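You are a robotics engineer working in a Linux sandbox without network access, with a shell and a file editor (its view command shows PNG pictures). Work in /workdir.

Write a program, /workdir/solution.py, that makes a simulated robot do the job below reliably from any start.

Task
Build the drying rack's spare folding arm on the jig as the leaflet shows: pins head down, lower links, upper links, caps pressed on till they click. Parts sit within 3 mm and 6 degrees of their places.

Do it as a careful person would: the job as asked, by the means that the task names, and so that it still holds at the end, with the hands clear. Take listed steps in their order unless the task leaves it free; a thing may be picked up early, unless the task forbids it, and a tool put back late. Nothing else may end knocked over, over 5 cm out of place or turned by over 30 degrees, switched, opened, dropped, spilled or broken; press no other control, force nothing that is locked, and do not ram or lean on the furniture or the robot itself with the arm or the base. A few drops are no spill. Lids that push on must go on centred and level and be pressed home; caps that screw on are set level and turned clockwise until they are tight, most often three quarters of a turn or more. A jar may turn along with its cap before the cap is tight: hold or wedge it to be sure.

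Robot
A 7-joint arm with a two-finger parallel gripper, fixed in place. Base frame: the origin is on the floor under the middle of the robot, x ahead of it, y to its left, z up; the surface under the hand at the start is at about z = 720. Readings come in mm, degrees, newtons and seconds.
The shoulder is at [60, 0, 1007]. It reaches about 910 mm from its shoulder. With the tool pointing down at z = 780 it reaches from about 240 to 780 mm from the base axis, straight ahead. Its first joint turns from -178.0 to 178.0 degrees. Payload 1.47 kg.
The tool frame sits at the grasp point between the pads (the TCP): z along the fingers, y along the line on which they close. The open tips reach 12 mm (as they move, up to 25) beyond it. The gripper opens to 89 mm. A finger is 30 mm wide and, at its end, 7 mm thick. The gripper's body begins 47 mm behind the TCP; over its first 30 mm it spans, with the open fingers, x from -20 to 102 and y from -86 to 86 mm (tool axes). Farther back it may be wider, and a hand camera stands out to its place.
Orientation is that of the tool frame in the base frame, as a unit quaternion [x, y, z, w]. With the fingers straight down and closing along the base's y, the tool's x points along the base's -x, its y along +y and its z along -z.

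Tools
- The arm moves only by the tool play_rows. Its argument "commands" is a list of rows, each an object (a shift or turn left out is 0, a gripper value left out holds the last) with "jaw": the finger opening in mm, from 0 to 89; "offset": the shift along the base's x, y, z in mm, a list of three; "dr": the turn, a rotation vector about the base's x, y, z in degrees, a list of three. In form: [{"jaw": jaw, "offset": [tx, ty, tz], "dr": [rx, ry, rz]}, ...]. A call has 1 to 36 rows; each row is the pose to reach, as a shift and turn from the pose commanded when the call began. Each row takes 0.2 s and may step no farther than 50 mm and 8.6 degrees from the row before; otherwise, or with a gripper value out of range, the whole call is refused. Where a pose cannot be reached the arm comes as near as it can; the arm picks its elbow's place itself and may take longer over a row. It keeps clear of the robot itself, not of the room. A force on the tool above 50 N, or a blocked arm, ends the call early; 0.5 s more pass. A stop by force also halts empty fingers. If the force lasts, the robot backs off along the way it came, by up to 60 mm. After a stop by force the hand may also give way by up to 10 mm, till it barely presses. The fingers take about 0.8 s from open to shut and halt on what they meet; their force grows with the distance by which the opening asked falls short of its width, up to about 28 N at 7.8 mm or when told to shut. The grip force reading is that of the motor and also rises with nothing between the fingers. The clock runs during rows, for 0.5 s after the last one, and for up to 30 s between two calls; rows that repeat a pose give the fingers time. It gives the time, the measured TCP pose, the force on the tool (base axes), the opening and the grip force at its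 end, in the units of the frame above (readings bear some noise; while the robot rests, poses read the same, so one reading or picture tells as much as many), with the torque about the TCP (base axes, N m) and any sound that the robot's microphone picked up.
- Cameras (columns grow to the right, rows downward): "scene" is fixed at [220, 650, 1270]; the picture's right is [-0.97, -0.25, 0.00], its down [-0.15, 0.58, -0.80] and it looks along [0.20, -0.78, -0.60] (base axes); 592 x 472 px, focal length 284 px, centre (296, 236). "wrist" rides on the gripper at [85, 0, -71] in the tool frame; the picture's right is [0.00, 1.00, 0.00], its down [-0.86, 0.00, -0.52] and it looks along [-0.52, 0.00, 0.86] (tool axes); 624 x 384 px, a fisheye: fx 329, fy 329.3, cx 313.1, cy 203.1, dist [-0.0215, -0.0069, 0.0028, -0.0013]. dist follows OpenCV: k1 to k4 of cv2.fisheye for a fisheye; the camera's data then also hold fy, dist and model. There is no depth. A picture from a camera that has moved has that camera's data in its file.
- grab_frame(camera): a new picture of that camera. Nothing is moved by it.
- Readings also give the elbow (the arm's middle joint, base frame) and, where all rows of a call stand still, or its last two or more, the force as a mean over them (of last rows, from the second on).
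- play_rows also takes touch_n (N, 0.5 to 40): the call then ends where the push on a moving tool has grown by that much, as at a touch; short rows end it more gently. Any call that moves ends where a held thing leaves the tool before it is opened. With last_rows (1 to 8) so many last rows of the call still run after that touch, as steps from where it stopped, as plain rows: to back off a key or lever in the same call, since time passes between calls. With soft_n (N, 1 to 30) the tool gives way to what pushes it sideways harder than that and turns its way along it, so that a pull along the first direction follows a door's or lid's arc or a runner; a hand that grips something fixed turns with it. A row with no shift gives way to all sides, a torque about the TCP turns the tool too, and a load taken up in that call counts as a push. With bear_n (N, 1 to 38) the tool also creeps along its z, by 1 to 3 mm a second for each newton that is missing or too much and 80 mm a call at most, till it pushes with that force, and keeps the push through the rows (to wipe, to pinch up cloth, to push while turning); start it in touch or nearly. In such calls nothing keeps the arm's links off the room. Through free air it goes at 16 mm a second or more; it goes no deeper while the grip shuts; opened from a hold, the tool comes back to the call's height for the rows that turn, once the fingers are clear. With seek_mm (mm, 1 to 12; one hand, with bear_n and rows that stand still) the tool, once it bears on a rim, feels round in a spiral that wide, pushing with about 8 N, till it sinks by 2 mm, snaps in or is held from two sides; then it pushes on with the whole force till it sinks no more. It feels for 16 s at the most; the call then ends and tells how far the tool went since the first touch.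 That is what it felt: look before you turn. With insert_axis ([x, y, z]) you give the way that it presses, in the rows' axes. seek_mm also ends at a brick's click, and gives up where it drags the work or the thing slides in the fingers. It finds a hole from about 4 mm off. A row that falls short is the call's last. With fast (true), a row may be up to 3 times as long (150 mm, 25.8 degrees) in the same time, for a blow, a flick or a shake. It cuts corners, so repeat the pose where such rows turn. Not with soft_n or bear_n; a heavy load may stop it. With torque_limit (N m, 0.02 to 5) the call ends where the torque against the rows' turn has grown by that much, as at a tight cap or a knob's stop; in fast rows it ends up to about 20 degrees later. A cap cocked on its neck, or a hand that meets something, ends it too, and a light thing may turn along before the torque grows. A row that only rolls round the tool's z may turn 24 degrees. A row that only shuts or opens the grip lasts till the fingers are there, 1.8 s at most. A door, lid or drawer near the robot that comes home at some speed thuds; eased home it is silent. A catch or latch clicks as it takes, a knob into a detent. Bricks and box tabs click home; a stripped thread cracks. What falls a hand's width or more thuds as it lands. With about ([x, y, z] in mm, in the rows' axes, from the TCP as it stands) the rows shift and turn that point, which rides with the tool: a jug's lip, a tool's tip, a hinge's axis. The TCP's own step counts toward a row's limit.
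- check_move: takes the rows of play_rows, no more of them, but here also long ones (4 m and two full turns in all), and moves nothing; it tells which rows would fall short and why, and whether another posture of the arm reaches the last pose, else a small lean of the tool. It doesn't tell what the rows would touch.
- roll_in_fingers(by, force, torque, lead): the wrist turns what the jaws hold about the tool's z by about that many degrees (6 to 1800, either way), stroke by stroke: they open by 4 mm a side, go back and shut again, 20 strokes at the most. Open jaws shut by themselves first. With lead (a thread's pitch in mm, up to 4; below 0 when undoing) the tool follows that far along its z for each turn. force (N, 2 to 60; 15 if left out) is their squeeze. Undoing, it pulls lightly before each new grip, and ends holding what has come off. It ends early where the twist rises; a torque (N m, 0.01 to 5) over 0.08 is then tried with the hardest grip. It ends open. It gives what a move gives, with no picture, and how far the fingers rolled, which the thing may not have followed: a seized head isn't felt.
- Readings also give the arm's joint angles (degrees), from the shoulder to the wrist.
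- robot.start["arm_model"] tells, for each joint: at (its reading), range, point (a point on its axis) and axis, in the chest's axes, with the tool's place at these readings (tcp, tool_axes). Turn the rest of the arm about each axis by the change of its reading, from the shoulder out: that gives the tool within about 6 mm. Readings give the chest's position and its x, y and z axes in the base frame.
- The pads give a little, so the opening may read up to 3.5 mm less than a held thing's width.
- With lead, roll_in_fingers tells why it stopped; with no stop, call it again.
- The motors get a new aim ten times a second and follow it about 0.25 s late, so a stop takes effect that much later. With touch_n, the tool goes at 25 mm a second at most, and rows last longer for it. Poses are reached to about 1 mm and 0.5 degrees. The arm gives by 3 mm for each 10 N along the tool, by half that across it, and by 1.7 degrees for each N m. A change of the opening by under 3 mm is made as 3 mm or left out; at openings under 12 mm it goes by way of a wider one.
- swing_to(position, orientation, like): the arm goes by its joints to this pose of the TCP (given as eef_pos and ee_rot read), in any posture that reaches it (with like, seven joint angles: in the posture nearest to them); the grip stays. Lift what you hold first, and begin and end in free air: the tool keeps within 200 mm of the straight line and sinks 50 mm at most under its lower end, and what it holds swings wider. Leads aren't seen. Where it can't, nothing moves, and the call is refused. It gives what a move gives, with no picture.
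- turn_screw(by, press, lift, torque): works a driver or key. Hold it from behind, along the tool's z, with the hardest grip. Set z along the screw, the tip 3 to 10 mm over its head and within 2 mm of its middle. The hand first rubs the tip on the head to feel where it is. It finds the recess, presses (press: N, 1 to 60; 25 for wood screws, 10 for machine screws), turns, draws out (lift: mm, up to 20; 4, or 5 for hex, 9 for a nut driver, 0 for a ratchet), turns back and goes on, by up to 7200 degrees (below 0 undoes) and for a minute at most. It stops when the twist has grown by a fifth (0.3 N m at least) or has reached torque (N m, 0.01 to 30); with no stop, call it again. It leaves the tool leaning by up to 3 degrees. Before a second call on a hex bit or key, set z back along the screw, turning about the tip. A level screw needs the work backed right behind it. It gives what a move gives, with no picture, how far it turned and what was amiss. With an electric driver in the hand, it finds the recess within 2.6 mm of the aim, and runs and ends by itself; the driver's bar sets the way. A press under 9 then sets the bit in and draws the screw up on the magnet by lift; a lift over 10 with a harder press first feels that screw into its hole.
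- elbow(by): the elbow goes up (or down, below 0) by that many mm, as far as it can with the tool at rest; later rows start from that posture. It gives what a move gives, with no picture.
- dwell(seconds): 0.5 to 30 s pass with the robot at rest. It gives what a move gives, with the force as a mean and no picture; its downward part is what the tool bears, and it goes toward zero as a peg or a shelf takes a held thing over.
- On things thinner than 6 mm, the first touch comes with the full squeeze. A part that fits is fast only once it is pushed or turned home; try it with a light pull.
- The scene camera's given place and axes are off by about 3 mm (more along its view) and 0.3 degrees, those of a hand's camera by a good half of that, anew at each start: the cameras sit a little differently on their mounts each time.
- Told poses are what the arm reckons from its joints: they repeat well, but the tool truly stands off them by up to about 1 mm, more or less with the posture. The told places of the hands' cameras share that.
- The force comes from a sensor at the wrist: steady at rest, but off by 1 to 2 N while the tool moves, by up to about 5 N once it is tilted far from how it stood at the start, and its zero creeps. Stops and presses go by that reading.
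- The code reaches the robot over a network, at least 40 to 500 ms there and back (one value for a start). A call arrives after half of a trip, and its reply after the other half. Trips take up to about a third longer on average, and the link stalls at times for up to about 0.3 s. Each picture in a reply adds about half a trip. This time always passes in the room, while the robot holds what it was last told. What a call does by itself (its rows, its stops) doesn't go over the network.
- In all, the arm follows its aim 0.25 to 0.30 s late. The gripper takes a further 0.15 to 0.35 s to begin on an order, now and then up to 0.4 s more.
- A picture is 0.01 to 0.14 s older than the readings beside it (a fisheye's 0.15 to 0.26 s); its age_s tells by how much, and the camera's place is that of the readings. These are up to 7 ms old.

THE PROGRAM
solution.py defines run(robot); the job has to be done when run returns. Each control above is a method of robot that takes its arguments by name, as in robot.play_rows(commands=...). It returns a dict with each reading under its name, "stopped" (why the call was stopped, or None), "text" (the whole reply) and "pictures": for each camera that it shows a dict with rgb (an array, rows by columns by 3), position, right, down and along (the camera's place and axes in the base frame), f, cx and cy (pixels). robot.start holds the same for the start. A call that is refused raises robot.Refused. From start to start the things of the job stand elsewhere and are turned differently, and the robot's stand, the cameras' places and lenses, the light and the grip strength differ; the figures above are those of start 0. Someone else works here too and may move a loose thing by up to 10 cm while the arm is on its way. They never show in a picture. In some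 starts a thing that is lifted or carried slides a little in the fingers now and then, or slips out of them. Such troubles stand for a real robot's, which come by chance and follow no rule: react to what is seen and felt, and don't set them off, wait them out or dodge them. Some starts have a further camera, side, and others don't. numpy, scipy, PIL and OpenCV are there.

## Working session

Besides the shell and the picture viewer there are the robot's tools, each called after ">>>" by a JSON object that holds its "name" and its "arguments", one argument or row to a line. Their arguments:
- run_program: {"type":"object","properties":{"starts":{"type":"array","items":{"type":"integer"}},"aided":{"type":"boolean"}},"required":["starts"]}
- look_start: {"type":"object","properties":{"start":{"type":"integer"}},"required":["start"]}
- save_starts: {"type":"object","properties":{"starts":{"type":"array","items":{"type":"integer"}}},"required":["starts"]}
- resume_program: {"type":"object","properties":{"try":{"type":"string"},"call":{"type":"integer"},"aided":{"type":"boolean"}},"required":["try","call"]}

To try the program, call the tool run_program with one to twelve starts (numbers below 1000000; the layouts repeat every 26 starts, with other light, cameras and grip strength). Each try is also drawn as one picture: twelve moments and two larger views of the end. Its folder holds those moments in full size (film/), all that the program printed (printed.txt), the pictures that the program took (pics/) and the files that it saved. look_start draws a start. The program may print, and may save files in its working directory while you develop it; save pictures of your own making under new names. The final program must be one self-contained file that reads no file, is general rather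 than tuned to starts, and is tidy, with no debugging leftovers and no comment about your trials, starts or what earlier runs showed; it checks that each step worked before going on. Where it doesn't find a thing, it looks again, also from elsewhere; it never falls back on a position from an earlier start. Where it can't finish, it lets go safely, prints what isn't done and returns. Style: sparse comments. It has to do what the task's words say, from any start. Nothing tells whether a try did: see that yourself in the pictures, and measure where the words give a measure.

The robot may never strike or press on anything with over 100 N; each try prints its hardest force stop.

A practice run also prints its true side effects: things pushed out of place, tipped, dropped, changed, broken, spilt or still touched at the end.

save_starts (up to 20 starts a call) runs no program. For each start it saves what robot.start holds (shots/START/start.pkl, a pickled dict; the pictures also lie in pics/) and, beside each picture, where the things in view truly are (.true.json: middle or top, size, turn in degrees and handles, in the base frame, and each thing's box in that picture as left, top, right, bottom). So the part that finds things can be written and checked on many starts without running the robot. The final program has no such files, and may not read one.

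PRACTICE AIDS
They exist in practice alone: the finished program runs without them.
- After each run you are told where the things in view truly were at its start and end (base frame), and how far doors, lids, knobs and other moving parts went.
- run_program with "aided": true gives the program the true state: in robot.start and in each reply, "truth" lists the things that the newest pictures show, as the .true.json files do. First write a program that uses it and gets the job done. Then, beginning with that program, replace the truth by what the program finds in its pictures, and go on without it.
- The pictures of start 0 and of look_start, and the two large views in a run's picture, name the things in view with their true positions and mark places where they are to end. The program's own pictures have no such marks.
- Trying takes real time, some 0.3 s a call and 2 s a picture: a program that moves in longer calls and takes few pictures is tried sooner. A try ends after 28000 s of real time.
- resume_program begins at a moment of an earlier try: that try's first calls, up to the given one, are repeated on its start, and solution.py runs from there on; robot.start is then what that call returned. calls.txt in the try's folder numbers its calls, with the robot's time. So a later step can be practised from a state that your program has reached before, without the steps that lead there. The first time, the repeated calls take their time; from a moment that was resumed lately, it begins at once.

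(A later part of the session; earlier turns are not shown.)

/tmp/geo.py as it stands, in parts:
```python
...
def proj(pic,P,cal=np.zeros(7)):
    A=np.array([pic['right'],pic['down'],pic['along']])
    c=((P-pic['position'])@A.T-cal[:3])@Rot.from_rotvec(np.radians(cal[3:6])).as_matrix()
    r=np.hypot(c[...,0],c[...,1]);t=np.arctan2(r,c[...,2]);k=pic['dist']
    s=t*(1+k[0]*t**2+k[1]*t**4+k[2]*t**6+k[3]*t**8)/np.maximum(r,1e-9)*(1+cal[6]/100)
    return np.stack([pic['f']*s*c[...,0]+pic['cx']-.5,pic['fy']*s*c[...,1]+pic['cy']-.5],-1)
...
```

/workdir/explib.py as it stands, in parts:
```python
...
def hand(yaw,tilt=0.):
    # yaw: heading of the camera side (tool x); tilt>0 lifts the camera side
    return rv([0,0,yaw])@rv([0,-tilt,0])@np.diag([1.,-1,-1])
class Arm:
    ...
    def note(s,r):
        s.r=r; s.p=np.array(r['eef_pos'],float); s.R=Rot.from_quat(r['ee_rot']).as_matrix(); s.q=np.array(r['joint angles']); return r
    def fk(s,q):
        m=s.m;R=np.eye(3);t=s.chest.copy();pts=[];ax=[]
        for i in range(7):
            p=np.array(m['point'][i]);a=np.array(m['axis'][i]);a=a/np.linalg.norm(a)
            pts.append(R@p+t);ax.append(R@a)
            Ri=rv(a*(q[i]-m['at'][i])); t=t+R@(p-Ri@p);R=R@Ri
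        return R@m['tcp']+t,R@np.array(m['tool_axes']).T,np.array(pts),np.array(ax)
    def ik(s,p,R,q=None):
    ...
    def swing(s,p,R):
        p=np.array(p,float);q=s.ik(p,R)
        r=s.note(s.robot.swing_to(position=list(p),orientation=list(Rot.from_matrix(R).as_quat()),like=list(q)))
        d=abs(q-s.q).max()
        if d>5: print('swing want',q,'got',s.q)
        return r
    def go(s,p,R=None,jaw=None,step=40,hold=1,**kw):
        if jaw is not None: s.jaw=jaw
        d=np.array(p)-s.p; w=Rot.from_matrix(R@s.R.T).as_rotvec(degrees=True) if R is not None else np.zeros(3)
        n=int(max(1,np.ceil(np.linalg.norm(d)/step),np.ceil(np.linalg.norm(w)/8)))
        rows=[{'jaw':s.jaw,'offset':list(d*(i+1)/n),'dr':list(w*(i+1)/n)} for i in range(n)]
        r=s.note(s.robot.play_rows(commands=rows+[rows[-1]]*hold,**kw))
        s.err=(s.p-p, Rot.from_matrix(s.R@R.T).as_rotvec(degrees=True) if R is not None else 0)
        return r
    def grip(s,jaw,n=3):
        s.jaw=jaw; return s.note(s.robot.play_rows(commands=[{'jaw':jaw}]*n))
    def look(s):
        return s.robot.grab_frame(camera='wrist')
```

View /workdir/v/a.png

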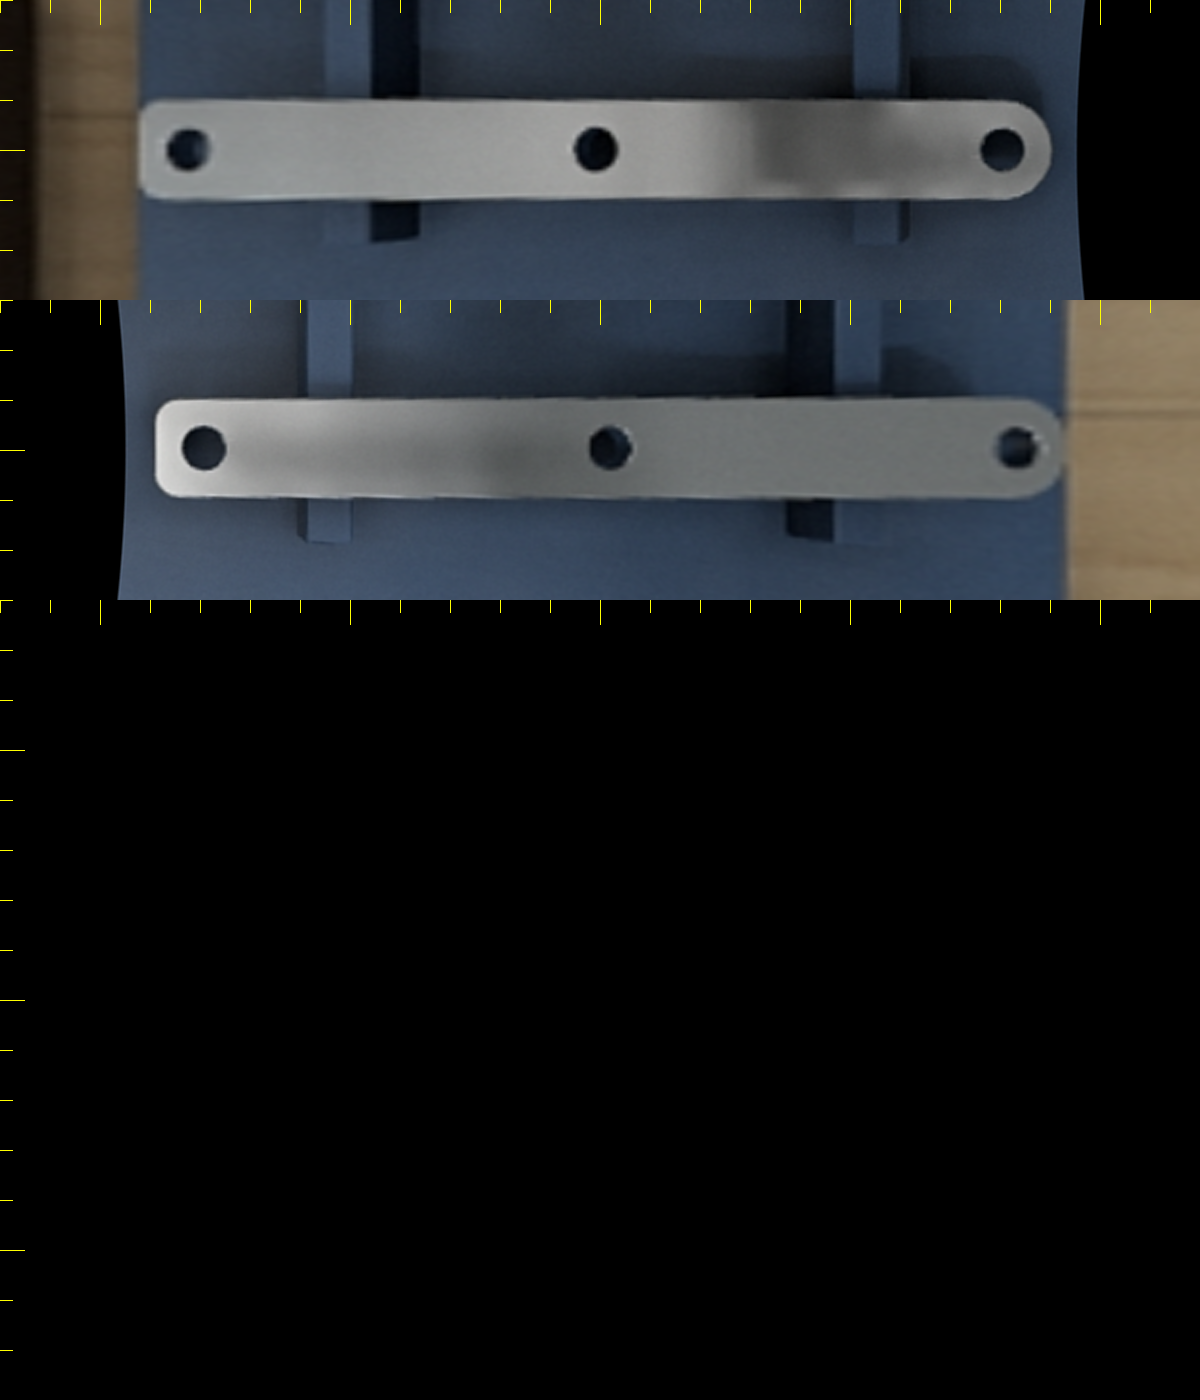

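```bash
cd /workdir && python3 -c "
import cv2
im=cv2.imread('runs/004_start4/pics/012_wrist.png')[::-1,::-1]
cv2.imwrite('v/a.png',cv2.resize(im[195:300,45:350],None,fx=4,fy=4,interpolation=cv2.INTER_CUBIC))"
```

```text
(no output)
```

View /workdir/v/a.png

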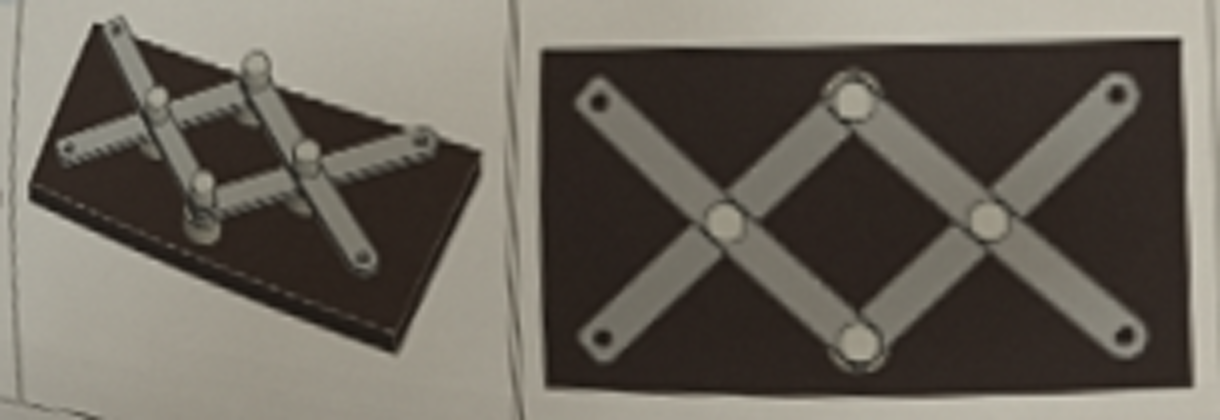

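```bash
cd /workdir && cat > e.py <<'E'
def run(robot):
    a=Arm(robot)
    def show(tag,r):
        extra={k:v for k,v in r.items() if k not in ('stopped','text','time_s','eef_pos','ee_rot','ft_force','mean force','ft_torque','grip_width','grasp_force','joint angles','elbow',"joints allow a turn about the tool's z of",'chest position','chest axes','truth','pictures')}
        lines=[l for l in r['text'].split('\n') if l.split(':')[0] not in r and 'force on the tool changed' not in l]
        print(tag,r['time_s'],a.p,r['ft_force'],r['ft_torque'],r['grip_width'],(r['stopped'] or '')[:30],extra,lines)
    def pick(p,R,z,jaw):
        a.swing([p[0],p[1],830],R); a.go([p[0],p[1],z],R,jaw,hold=4); show('grip',a.grip(0)); a.go([p[0],p[1],830],R); a.look()
    def seek(n,mm):
        return a.note(robot.play_rows(commands=[{'jaw':0}]*3,bear_n=n,seek_mm=mm))
    S=[np.array([538+x,20+y]) for x,y in [(55,0),(0,60),(0,-60),(-55,0)]]
    R=hand(0)
    for s,(x,y,z),off in zip(S,[(477,273,729),(529,203,729),(371,-247,720),(529,-210,729)],[(1.5,0),(0,-2),(-2,2),(0,0)]):
        pick([x-7,y],R,z+35,30)
        t=s+off-[7,0]
        a.swing([*t,830],R); a.go([*t,790],R)
        show('touch',a.go([*t,778],R,step=1,hold=0,touch_n=3))
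        show('seek',seek(8,4)); a.look()
        a.grip(20); a.go([*a.p[:2],830],R); a.look()
    # links: (middle, pinned end, level)
    for (x,y,yaw),(m,e,zb),off in zip([(591,312,-95),(578,-275,-90),(646,307,-95),(633,-275,-90)],[(1,0,752),(2,3,752),(1,3,757),(2,0,757)],[(0,0),(1,0),(0,1.5),(-1.5,1)]):
        u=(S[e]-S[m])/81.4; ang=np.degrees(np.arctan2(u[1],u[0]))
        if abs(ang-yaw)>90: yaw+=180
        d=np.array([np.cos(np.radians(yaw)),np.sin(np.radians(yaw))])
        pick(np.array([x,y])+30*d,hand(yaw),741-2+25,36)
        t=S[m]+30*u+off; R=hand(ang)
        a.swing([*t,830],R); a.look(); a.go([*t,772+23+4],R); a.look()
        show('touch',a.go([*t,zb+23-3],R,step=1,hold=0,touch_n=4)); a.look()
        if a.p[2]>zb+23+2: show('seek',seek(8,4))
        a.grip(28); a.go([*a.p[:2],830],R); a.look()
    R=hand(0)
    for s,(x,y,z),off in zip(S,[(447,330,720),(555,360,729),(527,-351,729),(463,-266,729)],[(0,0),(1,0),(0,-1.5),(-2,2)]):
        pick([x,y],R,z+3+25,36)
        t=s+off
        a.swing([*t,830],R); a.look(); a.go([*t,772+28+3],R); a.look()
        show('touch',a.go([*t,762+28-3],R,step=1,hold=0,touch_n=4))
        show('seek',seek(35,4)); a.look()
        a.grip(30); a.go([*a.p[:2],830],R); a.look()
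    a.go([480,20,900],R); a.look()
E
cat explib.py e.py > solution.py
```

```text
(no output)
```

>>> {"name": "run_program", "arguments": {
  "starts": [0]
}}

```text
start 0: the program ran to its end; ended at 330 s after 171 calls; force stops 0; side effects: none; picture: runs/010_start0/film.png
truly, at the start (base frame, mm): pivot pin middle [477.0, 273.0, 742.0], turned 90.0 degrees; pivot pin middle [529.0, 203.0, 742.0], turned 11.0 degrees; pivot pin middle [371.0, -247.0, 733.0], turned 127.0 degrees; pivot pin middle [529.0, -210.0, 742.0], turned 78.0 degrees; flat link middle [591.0, 312.0, 743.0], turned -95.0 degrees; flat link middle [578.0, -275.0, 743.0], turned -90.0 degrees; flat link middle [646.0, 307.0, 743.0], turned -95.0 degrees; flat link middle [633.0, -275.0, 743.0], turned -90.0 degrees; pin cap middle [447.0, 330.0, 727.0], turned -22.0 degrees; pin cap middle [555.0, 360.0, 736.0], turned 127.0 degrees; pin cap middle [527.0, -351.0, 736.0], turned -136.0 degrees; pin cap middle [463.0, -266.0, 736.0], turned 15.0 degrees; blue parts board middle [558.0, -275.0, 730.0], turned -90.0 degrees; link jig middle [538.0, 20.0, 736.0], turned -90.0 degrees
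truly, at the end (base frame, mm): pivot pin middle [483.0, 20.0, 759.0], turned 80.0 degrees; flat link middle [538.0, 80.0, 754.0], turned -47.0 degrees; flat link middle [539.0, -40.0, 754.0], turned -47.0 degrees; flat link middle [538.0, 79.0, 759.0], turned -133.0 degrees; flat link middle [539.0, -40.0, 759.0], turned -132.0 degrees; pin cap middle [593.0, 20.0, 771.0], turned -12.0 degrees; pin cap middle [538.0, 80.0, 770.0], turned 124.0 degrees; pin cap middle [538.0, -40.0, 770.0], turned -136.0 degrees; pin cap middle [529.0, -311.0, 736.0], turned -26.0 degrees; link jig middle [538.0, 20.0, 736.0], turned -90.0 degrees; blue parts board middle [558.0, -275.0, 730.0], turned -90.0 degrees; green parts board middle [572.0, 314.0, 730.0], turned -95.0 degrees
 [557.7 -17.3 780.3] [0.3, -0.7, 0.2] [-0.02, 0.02, -0.02] 20.0 stopped in row 23: the force o {'stopped in row 23': "the force on the tool changed by as much as was asked; the commanded pose now lies on the row's line, as far along as the tool got"} []
grip 202.6 [447.3 329.8 748.1] [0.2, 0.1, -0.1] [-0.02, 0.02, 0.0] 18.8  {} []
touch 213.3 [593.6  19.6 791.7] [0.2, 0.2, 0.4] [-0.01, 0.05, 0.01] 18.8 stopped in row 16: the force o {'stopped in row 16': "the force on the tool changed by as much as was asked; the commanded pose now lies on the row's line, as far along as the tool got"} []
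seek 230.7 [591.2  18.6 790.2] [4.1, 4.0, 8.4] [0.09, -0.05, 0.0] 18.8  {'the tool went since the first touch': [-2.9, -1.6, -1.2]} []
grip 241.7 [554.7 361.4 757.1] [0.3, 0.6, -0.2] [-0.08, 0.04, 0.0] 18.8  {} []
touch 250.4 [538.9  80.4 791.4] [-0.1, 0.1, 0.4] [-0.05, 0.05, 0.01] 18.8 stopped in row 15: the force o {'stopped in row 15': "the force on the tool changed by as much as was asked; the commanded pose now lies on the row's line, as far along as the tool got"} []
seek 262.6 [538.5  79.6 788.1] [0.4, 0.4, -0.4] [-0.05, 0.06, 0.0] 18.8 stopped in row 3: it sank and  {'the tool went since the first touch': [-0.8, -1.0, -3.2], 'heard': 'snap', 'stopped in row 3': 'it sank and bears again, or is held from two sides; the commanded pose is now the measured one'} []
grip 273.6 [ 526.7 -352.2  755.9] [0.3, 0.2, 0.0] [-0.02, 0.02, 0.0] 18.8  {} []
touch 281.2 [538.9 -41.9 798.6] [0.2, 0.6, 0.6] [-0.05, 0.03, 0.01] 18.8 stopped in row 10: the force o {'stopped in row 10': "the force on the tool changed by as much as was asked; the commanded pose now lies on the row's line, as far along as the tool got"} []
seek 288.8 [537.5 -38.9 787.3] [-0.7, -0.4, 2.7] [-0.07, 0.07, 0.0] 18.8 stopped in row 3: it sank and  {'the tool went since the first touch': [-2.2, 3.0, -11.1], 'heard': 'snap', 'stopped in row 3': 'it sank and bears again, or is held from two sides; the commanded pose is now the measured one'} []
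grip 299.3 [ 462.2 -267.3  757.6] [0.5, 0.3, 0.1] [-0.04, 0.05, 0.0] 0.0  {} []
touch 307.1 [481.   21.9 796.3] [-1.0, -0.2, 4.1] [-0.09, 0.05, 0.01] 0.0 stopped in row 10: the force o {'stopped in row 10': "the force on the tool changed by as much as was asked; the commanded pose now lies on the row's line, as far along as the tool got"} []
seek 324.4 [483.2  22.4 796.8] [-2.9, -1.2, 9.0] [-0.15, 0.11, -0.01] 0.0  {'the tool went since the first touch': [1.2, 0.7, 0.3]} []
```

```bash
cd /workdir && sed -e "s/'stopped in row [0-9]*': \"[^\"]*\"//" -e "s/stopped in row//" runs/010_start0/printed.txt | cut -c1-230 | head -22; ls runs/010_start0/pics/*wrist.png | xargs -n1 basename | tr '\n' ' '
```

```text
grip 6.9 [470.  272.6 763.8] [-0.1, 0.2, 0.0] [-0.03, -0.02, 0.01] 8.0  {} []
touch 15.2 [587.8  18.8 786.9] [0.1, 0.1, 0.4] [-0.02, 0.01, 0.01] 8.0  7: the force on {} []
seek 22.7 [585.2  20.8 780.6] [0.0, -0.3, 0.4] [-0.01, 0.01, 0.01] 7.6  3: it sank and  {'the tool went since the first touch': [-3.8, 1.9, -6.3], 'stopped in row 3': 'it sank and bears again, or is held from two sides; the comman
grip 33.2 [520.9 203.5 764.3] [0.1, 0.1, -0.1] [0.0, 0.02, 0.01] 8.0  {} []
touch 40.9 [531.8  77.8 787.2] [-0.1, 0.1, 0.3] [-0.03, 0.0, 0.0] 8.0  7: the force on {} []
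seek 47.7 [528.9  80.4 781.1] [0.3, 0.1, 0.2] [-0.02, 0.02, 0.0] 7.6  3: it sank and  {'the tool went since the first touch': [-3.4, 2.3, -6.2], 'stopped in row 3': 'it sank and bears again, or is held from two sides; the commande
swing want [-39.08  -1.37   0.   143.83  -0.    37.54 -39.09] got [-29.7  -1.4  -9.4 144.   -0.2  37.2 -38.8]
grip 57.1 [ 363.7 -246.8  755.2] [0.1, 0.0, 0.0] [0.01, 0.01, 0.0] 8.0  {} []
touch 65.1 [529.8 -37.  787.3] [0.1, 0.1, 0.4] [0.0, 0.02, 0.0] 8.0  7: the force on {} []
seek 71.7 [530.1 -39.9 780.9] [-0.3, 0.2, 1.0] [-0.01, 0.01, 0.0] 7.6  3: it sank and  {'the tool went since the first touch': [-0.5, -2.9, -6.4], 'stopped in row 3': 'it sank and bears again, or is held from two sides; the comman
grip 82.2 [ 520.8 -212.   764.1] [0.3, 0.2, 0.0] [-0.02, 0.04, 0.0] 7.6  {} []
swing want [  2.77   2.85   0.   138.74  -0.    38.41   2.76] got [ -7.    3.    9.6 138.6  -0.9  38.5   3.3]
touch 90.1 [475.8  20.6 786.8] [0.4, 0.3, 0.4] [-0.03, 0.04, 0.0] 7.6  7: the force on {} []
seek 94.7 [474.2  20.8 780.5] [0.3, 0.1, 0.3] [-0.03, 0.0, 0.0] 7.6  3: it sank and  {'the tool went since the first touch': [-2.5, 0.0, -6.1], 'stopped in row 3': 'it sank and bears again, or is held from two sides; the commanded
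grip 105.5 [588.6 281.1 764.2] [0.5, 0.3, 0.1] [-0.05, 0.03, 0.01] 20.0  {} []
touch 117.4 [558.8  57.8 775.1] [0.2, 0.1, 0.5] [-0.02, 0.04, -0.01] 20.0  27: the force o {} []
grip 129.2 [ 577.6 -245.2  764.4] [0.2, 0.3, 0.0] [-0.07, 0.0, 0.02] 20.0  {} []
touch 140.3 [518.5 -17.9 775.2] [-0.1, 0.6, 0.3] [-0.08, 0.01, 0.01] 20.0  27: the force o {} []
grip 153.5 [643.5 276.9 764. ] [0.0, 0.2, 0.4] [-0.07, 0.01, 0.0] 20.0  {} []
touch 161.0 [518.1  59.3 795.1] [0.2, 0.4, 0.2] [-0.1, 0.06, 0.0] 20.0  8: the force on {} []
seek 168.4 [515.7  58.  780.2] [1.0, -0.1, 0.8] [-0.06, 0.01, 0.0] 20.0  3: it sank and  {'the tool went since the first touch': [-3.1, -1.6, -14.9], 'stopped in row 3': 'it sank and bears again, or is held from two sides; the com
grip 181.3 [ 632.9 -245.3  764.4] [0.4, 0.2, -0.2] [-0.01, 0.03, 0.0] 20.0  {} []
000_wrist.png 006_wrist.png 013_wrist.png 016_wrist.png 023_wrist.png 030_wrist.png 033_wrist.png 040_wrist.png 047_wrist.png 050_wrist.png 057_wrist.png 063_wrist.png 067_wrist.png 073_wrist.png 076_wrist.png 078_wrist.png 081_wrist.png 084_wrist.png 090_wrist.png 093_wrist.png 095_wrist.png 098_wrist.png 101_wrist.png 107_wrist.png 109_wrist.png 112_wrist.png 114_wrist.png 119_wrist.png 125_wrist.png 127_wrist.png 129_wrist.png 132_wrist.png 135_wrist.png 141_wrist.png 143_wrist.png 145_wrist.png 150_wrist.png 153_wrist.png 159_wrist.png 161_wrist.png 163_wrist.png 167_wrist.png 170_wrist.png 175_wrist.png 178_wrist.png 180_wrist.png 183_wrist.png 187_wrist.png 192_wrist.png 194_wrist.png 196_wrist.png 200_wrist.png 203_wrist.png 205_wrist.png 
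```

View /workdir/runs/010_start0/film.png

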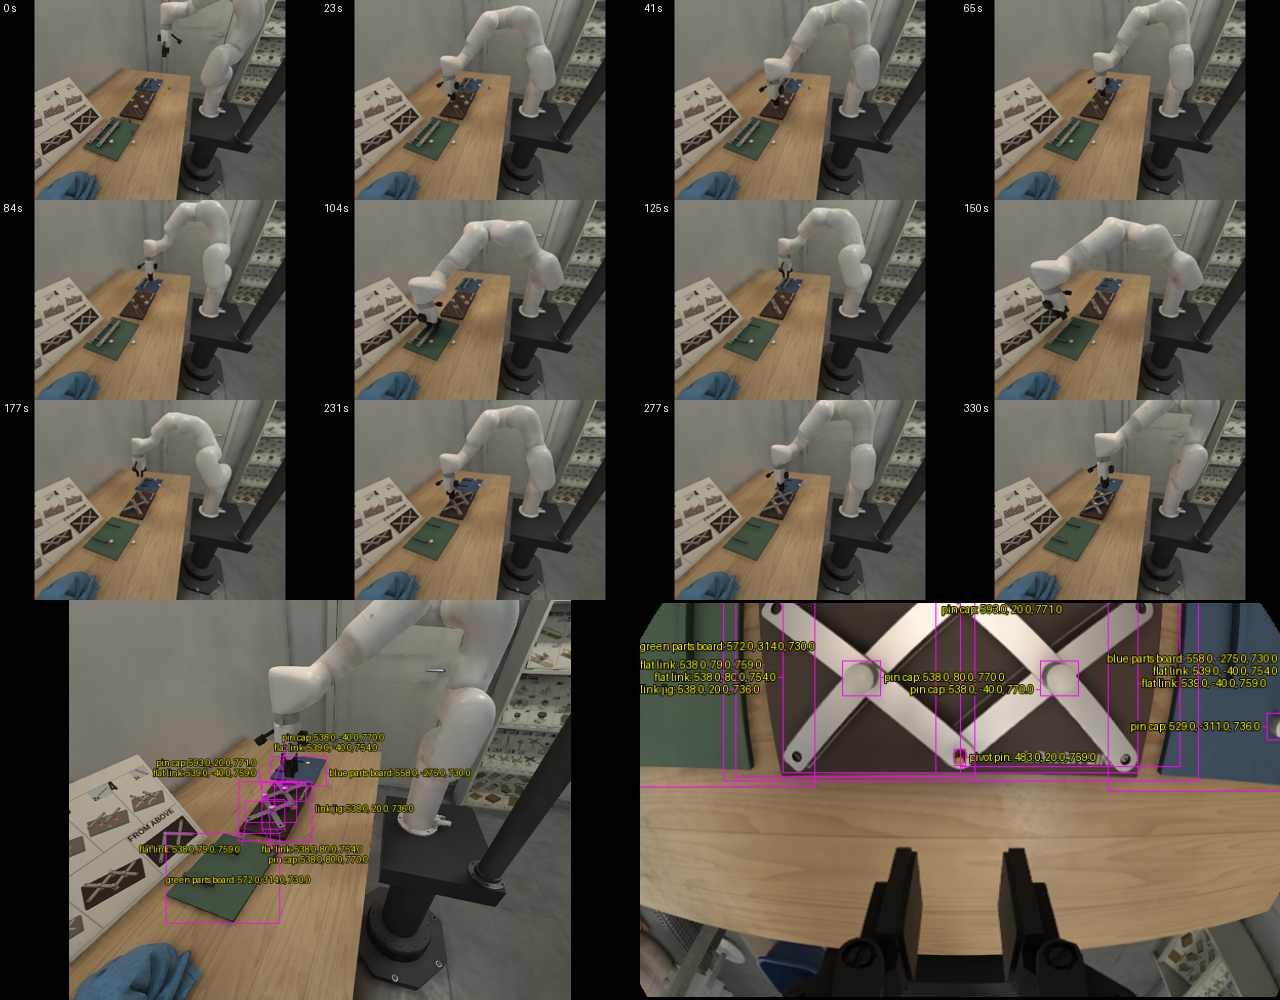

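```bash
cd /workdir && cat > /tmp/ik.py <<'E'
import sys; sys.path.insert(0,'.')
from explib import *
class Rb: start=pickle.load(open('shots/0/start.pkl','rb'))
a=Arm(Rb)
np.set_printoptions(precision=0)
for p in [(360,0),(420,0),(380,-120),(380,120)]:
  for yaw in [70,90,110,130,150]:
    best=None
    for j3 in [-60,-40,-20,0,20,40]:
        P=np.array([*p,753.]);R=hand(yaw,73)
        q=a.ik(P,R,[-30,35,j3,135,50,80,-170])
        f=a.fk(q)
        if np.linalg.norm(f[0]-P)>.5: continue
        m=min(175-abs(q[6]),175-abs(q[4]),178-q[3],175-q[5])
        if best is None or m>best[0]: best=(round(m),q,f[2][5],f[2][3])
        if j3==0: z=q
    print(p,yaw,'j3=0',z,'best',*best)
# reach
for r in range(690,750,8):
    q=a.ik(np.array([60.+r,0,746]),hand(0),[0,60,0,60,0,60,0]); print(r,q,np.linalg.norm(a.fk(q)[0]-[60+r,0,746]).round(1))
E
python3 /tmp/ik.py
```

```text
(360, 0) 70 j3=0 [ -42.   30.    0.  145.   67.   75. -176.] best 11 [ -86.   40.   40.  148.   49.   54. -164.] [ 266. -194.  895.] [ 107. -215. 1207.]
(360, 0) 90 j3=0 [ -37.   35.    0.  133.   51.   80. -170.] best 23 [ -80.   45.   40.  136.   28.   63. -152.] [ 324. -216.  889.] [ 134. -227. 1184.]
(360, 0) 110 j3=0 [ -30.   41.    0.  121.   38.   88. -168.] best 29 [ -71.   51.   40.  123.   13.   75. -146.] [ 394. -219.  885.] [ 174. -229. 1159.]
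(360, 0) 130 j3=0 [ -22.   46.    0.  110.   27.   95. -169.] best 30 [ -60.   57.   40.  111.    3.   88. -145.] [ 467. -195.  885.] [ 221. -215. 1135.]
(360, 0) 150 j3=0 [ -14.   50.    0.  101.   16.  101. -172.] best 27 [ -49.   61.   40.  101.   -7.   99. -148.] [ 528. -144.  886.] [ 265. -186. 1116.]
(420, 0) 70 j3=0 [ -36.   34.    0.  137.   72.   76. -171.] best 15 [ -78.   43.   40.  139.   53.   53. -160.] [ 322. -193.  893.] [ 142. -217. 1194.]
(420, 0) 90 j3=0 [ -32.   40.    0.  123.   55.   83. -165.] best 27 [ -73.   50.   40.  126.   30.   64. -148.] [ 379. -217.  886.] [ 166. -229. 1165.]
(420, 0) 110 j3=0 [ -27.   46.    0.  109.   41.   92. -163.] best 33 [ -64.   57.   40.  111.   15.   78. -142.] [ 451. -221.  882.] [ 206. -226. 1134.]
(420, 0) 130 j3=0 [ -20.   53.    0.   95.   29.  101. -164.] best 33 [ -54.   63.   40.   97.    3.   93. -142.] [ 524. -198.  882.] [ 252. -206. 1104.]
(420, 0) 150 j3=0 [ -13.   58.    0.   83.   18.  110. -169.] best 30 [ -42.   68.   40.   84.   -7.  107. -145.] [ 587. -146.  885.] [ 295. -168. 1078.]
(380, -120) 70 j3=0 [ -54.   38.    0.  126.   53.   82. -167.] best 26 [ -95.   49.   40.  129.   29.   64. -149.] [ 269. -310.  887.] [  71. -248. 1171.]
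(380, -120) 90 j3=0 [ -48.   44.    0.  112.   40.   91. -165.] best 32 [ -87.   55.   40.  115.   14.   77. -143.] [ 334. -338.  883.] [ 109. -261. 1141.]
(380, -120) 110 j3=0 [ -41.   51.    0.   99.   28.  100. -166.] best 32 [ -76.   61.   40.  101.    3.   92. -143.] [ 411. -341.  883.] [ 159. -260. 1113.]
(380, -120) 130 j3=0 [ -33.   56.    0.   89.   17.  107. -170.] best 29 [ -65.   66.   40.   89.   -7.  105. -146.] [ 487. -314.  885.] [ 211. -242. 1090.]
(380, -120) 150 j3=0 [ -25.   59.    0.   82.    5.  112. -176.] best 27 [ 15.  82. -60.  78.  40. 129. 148.] [ 588. -194.  887.] [ 355.   31. 1024.]
(380, 120) 70 j3=0 [-18.  28.   0. 152.  92.  73. 180.] best 6 [  53.   62.  -60.  155.  117.  124. -169.] [293. -76. 897.] [ 258.  190. 1123.]
(380, 120) 90 j3=0 [ -17.   32.    0.  140.   71.   75. -172.] best 13 [ -60.   42.   40.  142.   53.   53. -162.] [356. -95. 894.] [ 203. -177. 1199.]
(380, 120) 110 j3=0 [ -13.   38.    0.  127.   54.   82. -167.] best 26 [ -55.   48.   40.  130.   30.   63. -149.] [418. -97. 888.] [ 230. -180. 1172.]
(380, 120) 130 j3=0 [  -7.   44.    0.  113.   40.   90. -165.] best 32 [ -46.   55.   40.  116.   15.   77. -143.] [485. -76. 883.] [ 266. -166. 1143.]
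(380, 120) 150 j3=0 [  -0.   50.    0.  100.   29.   99. -166.] best 32 [ -36.   61.   40.  102.    4.   91. -143.] [546. -29. 883.] [ 303. -133. 1115.]
690 [ 0. 61.  0. 61.  0. 59. -0.] 0.0
698 [ 0. 63.  0. 56.  0. 61. -0.] 0.0
706 [ 0. 66.  0. 51.  0. 63. -0.] 0.0
714 [ 0. 70.  0. 44.  0. 66. -0.] 0.0
722 [ 0. 76.  0. 33.  0. 71. -0.] 0.0
730 [ 0. 78.  0. 29.  0. 73. -0.] 5.2
738 [ 0. 80.  0. 26.  0. 74. -0.] 12.0
746 [ 0. 80.  0. 26.  0. 74. -0.] 18.5
```

```bash
cd /workdir && cat > /tmp/col.py <<'E'
import pickle,glob,cv2,numpy as np,sys
exec(open('/tmp/geo.py').read().split('for f in sorted')[0])
for f in sorted(glob.glob('runs/00[67]*/data.pkl')):
    d=pickle.load(open(f,'rb')); T={}
    for x in d:
        tr=x['truth'];tr=tr['things'] if isinstance(tr,dict) else tr
        for t in tr: T.setdefault(t['name'],np.array(t['centre']))
    j=T['link jig']
    pts={'wood':[j[0]-130,j[1],720],'jig':[j[0]+60,j[1]+60,732],'sock':[j[0],j[1]+60+11,752],'green':T['green parts board']+[-20,0,0],'blue':T['blue parts board']+[-20,0,0],'shirt':T['blue t-shirt']+[30,0,0],'link':T['flat link']+[0,15,3]}
    out={}
    for k,p in pts.items():
        x=min(d[:5],key=lambda x:np.linalg.norm(x['pic']['position']-p))
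        L=np.log(cv2.GaussianBlur(x['pic']['rgb'].astype(np.float32),(0,0),1)+6)
        u,v=proj(x['pic'],np.array(p,float)).round().astype(int); l=L[min(v,383),u]
        out[k]=np.array([(l[0]+l[1])/2-l[2],l[0]-l[1],l.mean()])
    print(f[14:16],' '.join('%s %.2f %.2f %.1f|'%(k,*(v-(out['wood'] if k!='wood' else 0))) for k,v in out.items()))
sys.path.insert(0,'.')
from explib import Arm,hand
class Rb: start=pickle.load(open('shots/0/start.pkl','rb'))
a=Arm(Rb)
for p,q in [((740,-200),(370,0)),((589,-490),(483,20)),((307,-248),(640,0)),((642,402),(538,0)),((560,-480),(620,444))]:
    A=a.ik(np.array([*p,830.]),hand(0));B=a.ik(np.array([*q,830.]),hand(0))
    print(p,q,np.array([a.fk(A+(B-A)*t)[0][2] for t in np.linspace(0,1,6)]))
E
python3 /tmp/col.py
```

```text
15 wood 0.31 0.15 5.0| jig -0.08 0.03 -0.6| sock -0.18 -0.09 0.3| green -0.19 -0.31 -0.6| blue -0.52 -0.28 -0.5| shirt -0.62 -0.46 -0.5| link -0.20 -0.09 0.4|
18 wood 0.35 0.18 4.9| jig -0.11 0.03 -0.5| sock -0.21 -0.11 0.4| green -0.23 -0.30 -0.3| blue -0.60 -0.31 -0.2| shirt -0.70 -0.52 -0.1| link -0.26 -0.12 0.6|
28 wood 0.34 0.18 4.9| jig -0.09 0.01 -0.4| sock -0.21 -0.13 0.4| green -0.01 -0.12 0.4| blue -0.50 -0.26 -0.2| shirt -0.60 -0.44 -0.2| link -0.31 -0.17 0.5|
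32 wood 0.32 0.18 5.0| jig -0.09 0.04 -0.6| sock -0.20 -0.11 0.4| green -0.20 -0.30 -0.6| blue -0.54 -0.28 -0.4| shirt -0.65 -0.48 -0.3| link -0.22 -0.10 0.3|
34 wood 0.33 0.16 4.9| jig -0.18 -0.03 -0.6| sock -0.25 -0.13 0.2| green -0.30 -0.35 -0.4| blue -0.64 -0.35 -0.3| shirt -0.73 -0.51 -0.4| link -0.32 -0.16 0.6|
36 wood 0.40 0.20 4.8| jig -0.16 -0.00 -0.5| sock -0.27 -0.14 0.3| green -0.28 -0.28 -0.3| blue -0.61 -0.31 -0.3| shirt -0.75 -0.55 -0.1| link -0.35 -0.17 0.6|
39 wood 0.31 0.16 5.0| jig -0.15 -0.01 -0.5| sock -0.22 -0.12 0.3| green -0.25 -0.31 -0.3| blue -0.60 -0.33 -0.3| shirt -0.69 -0.52 -0.2| link -0.33 -0.18 0.6|
42 wood 0.30 0.15 5.0| jig -0.11 0.02 -0.5| sock -0.20 -0.10 0.4| green -0.21 -0.28 -0.5| blue -0.52 -0.26 -0.3| shirt -0.68 -0.49 -0.4| link -0.27 -0.13 0.4|
45 wood 0.36 0.19 4.8| jig -0.09 0.03 -0.5| sock -0.20 -0.11 0.5| green 0.58 0.10 -0.2| blue -0.51 -0.26 -0.2| shirt -0.66 -0.48 -0.1| link -0.26 -0.11 0.4|
46 wood 0.26 0.12 5.0| jig -0.09 0.02 -0.5| sock -0.18 -0.10 0.4| green -0.20 -0.29 -0.2| blue -0.56 -0.31 -0.2| shirt -0.66 -0.51 -0.0| link -0.26 -0.12 0.5|
47 wood 0.30 0.13 5.1| jig -0.11 0.02 -0.5| sock -0.15 -0.05 -0.2| green -0.21 -0.32 -0.4| blue -0.48 -0.24 -0.3| shirt -0.66 -0.49 -0.2| link -0.25 -0.12 0.3|
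51 wood 0.33 0.16 5.1| jig -0.10 0.03 -0.4| sock -0.16 -0.08 0.1| green -0.04 -0.17 -0.2| blue -0.55 -0.29 -0.3| shirt -0.60 -0.41 -0.2| link -0.33 -0.16 0.5|
(740, -200) (370, 0) [830.   858.99 876.66 879.2  864.03 830.  ]
(589, -490) (483, 20) [830.   845.34 855.09 856.91 848.94 830.  ]
(307, -248) (640, 0) [830.   839.33 843.81 843.59 838.88 830.  ]
(642, 402) (538, 0) [830.   837.76 842.29 842.88 838.93 830.  ]
(560, -480) (620, 444) [830.   830.2  830.29 830.29 830.19 830.  ]
```

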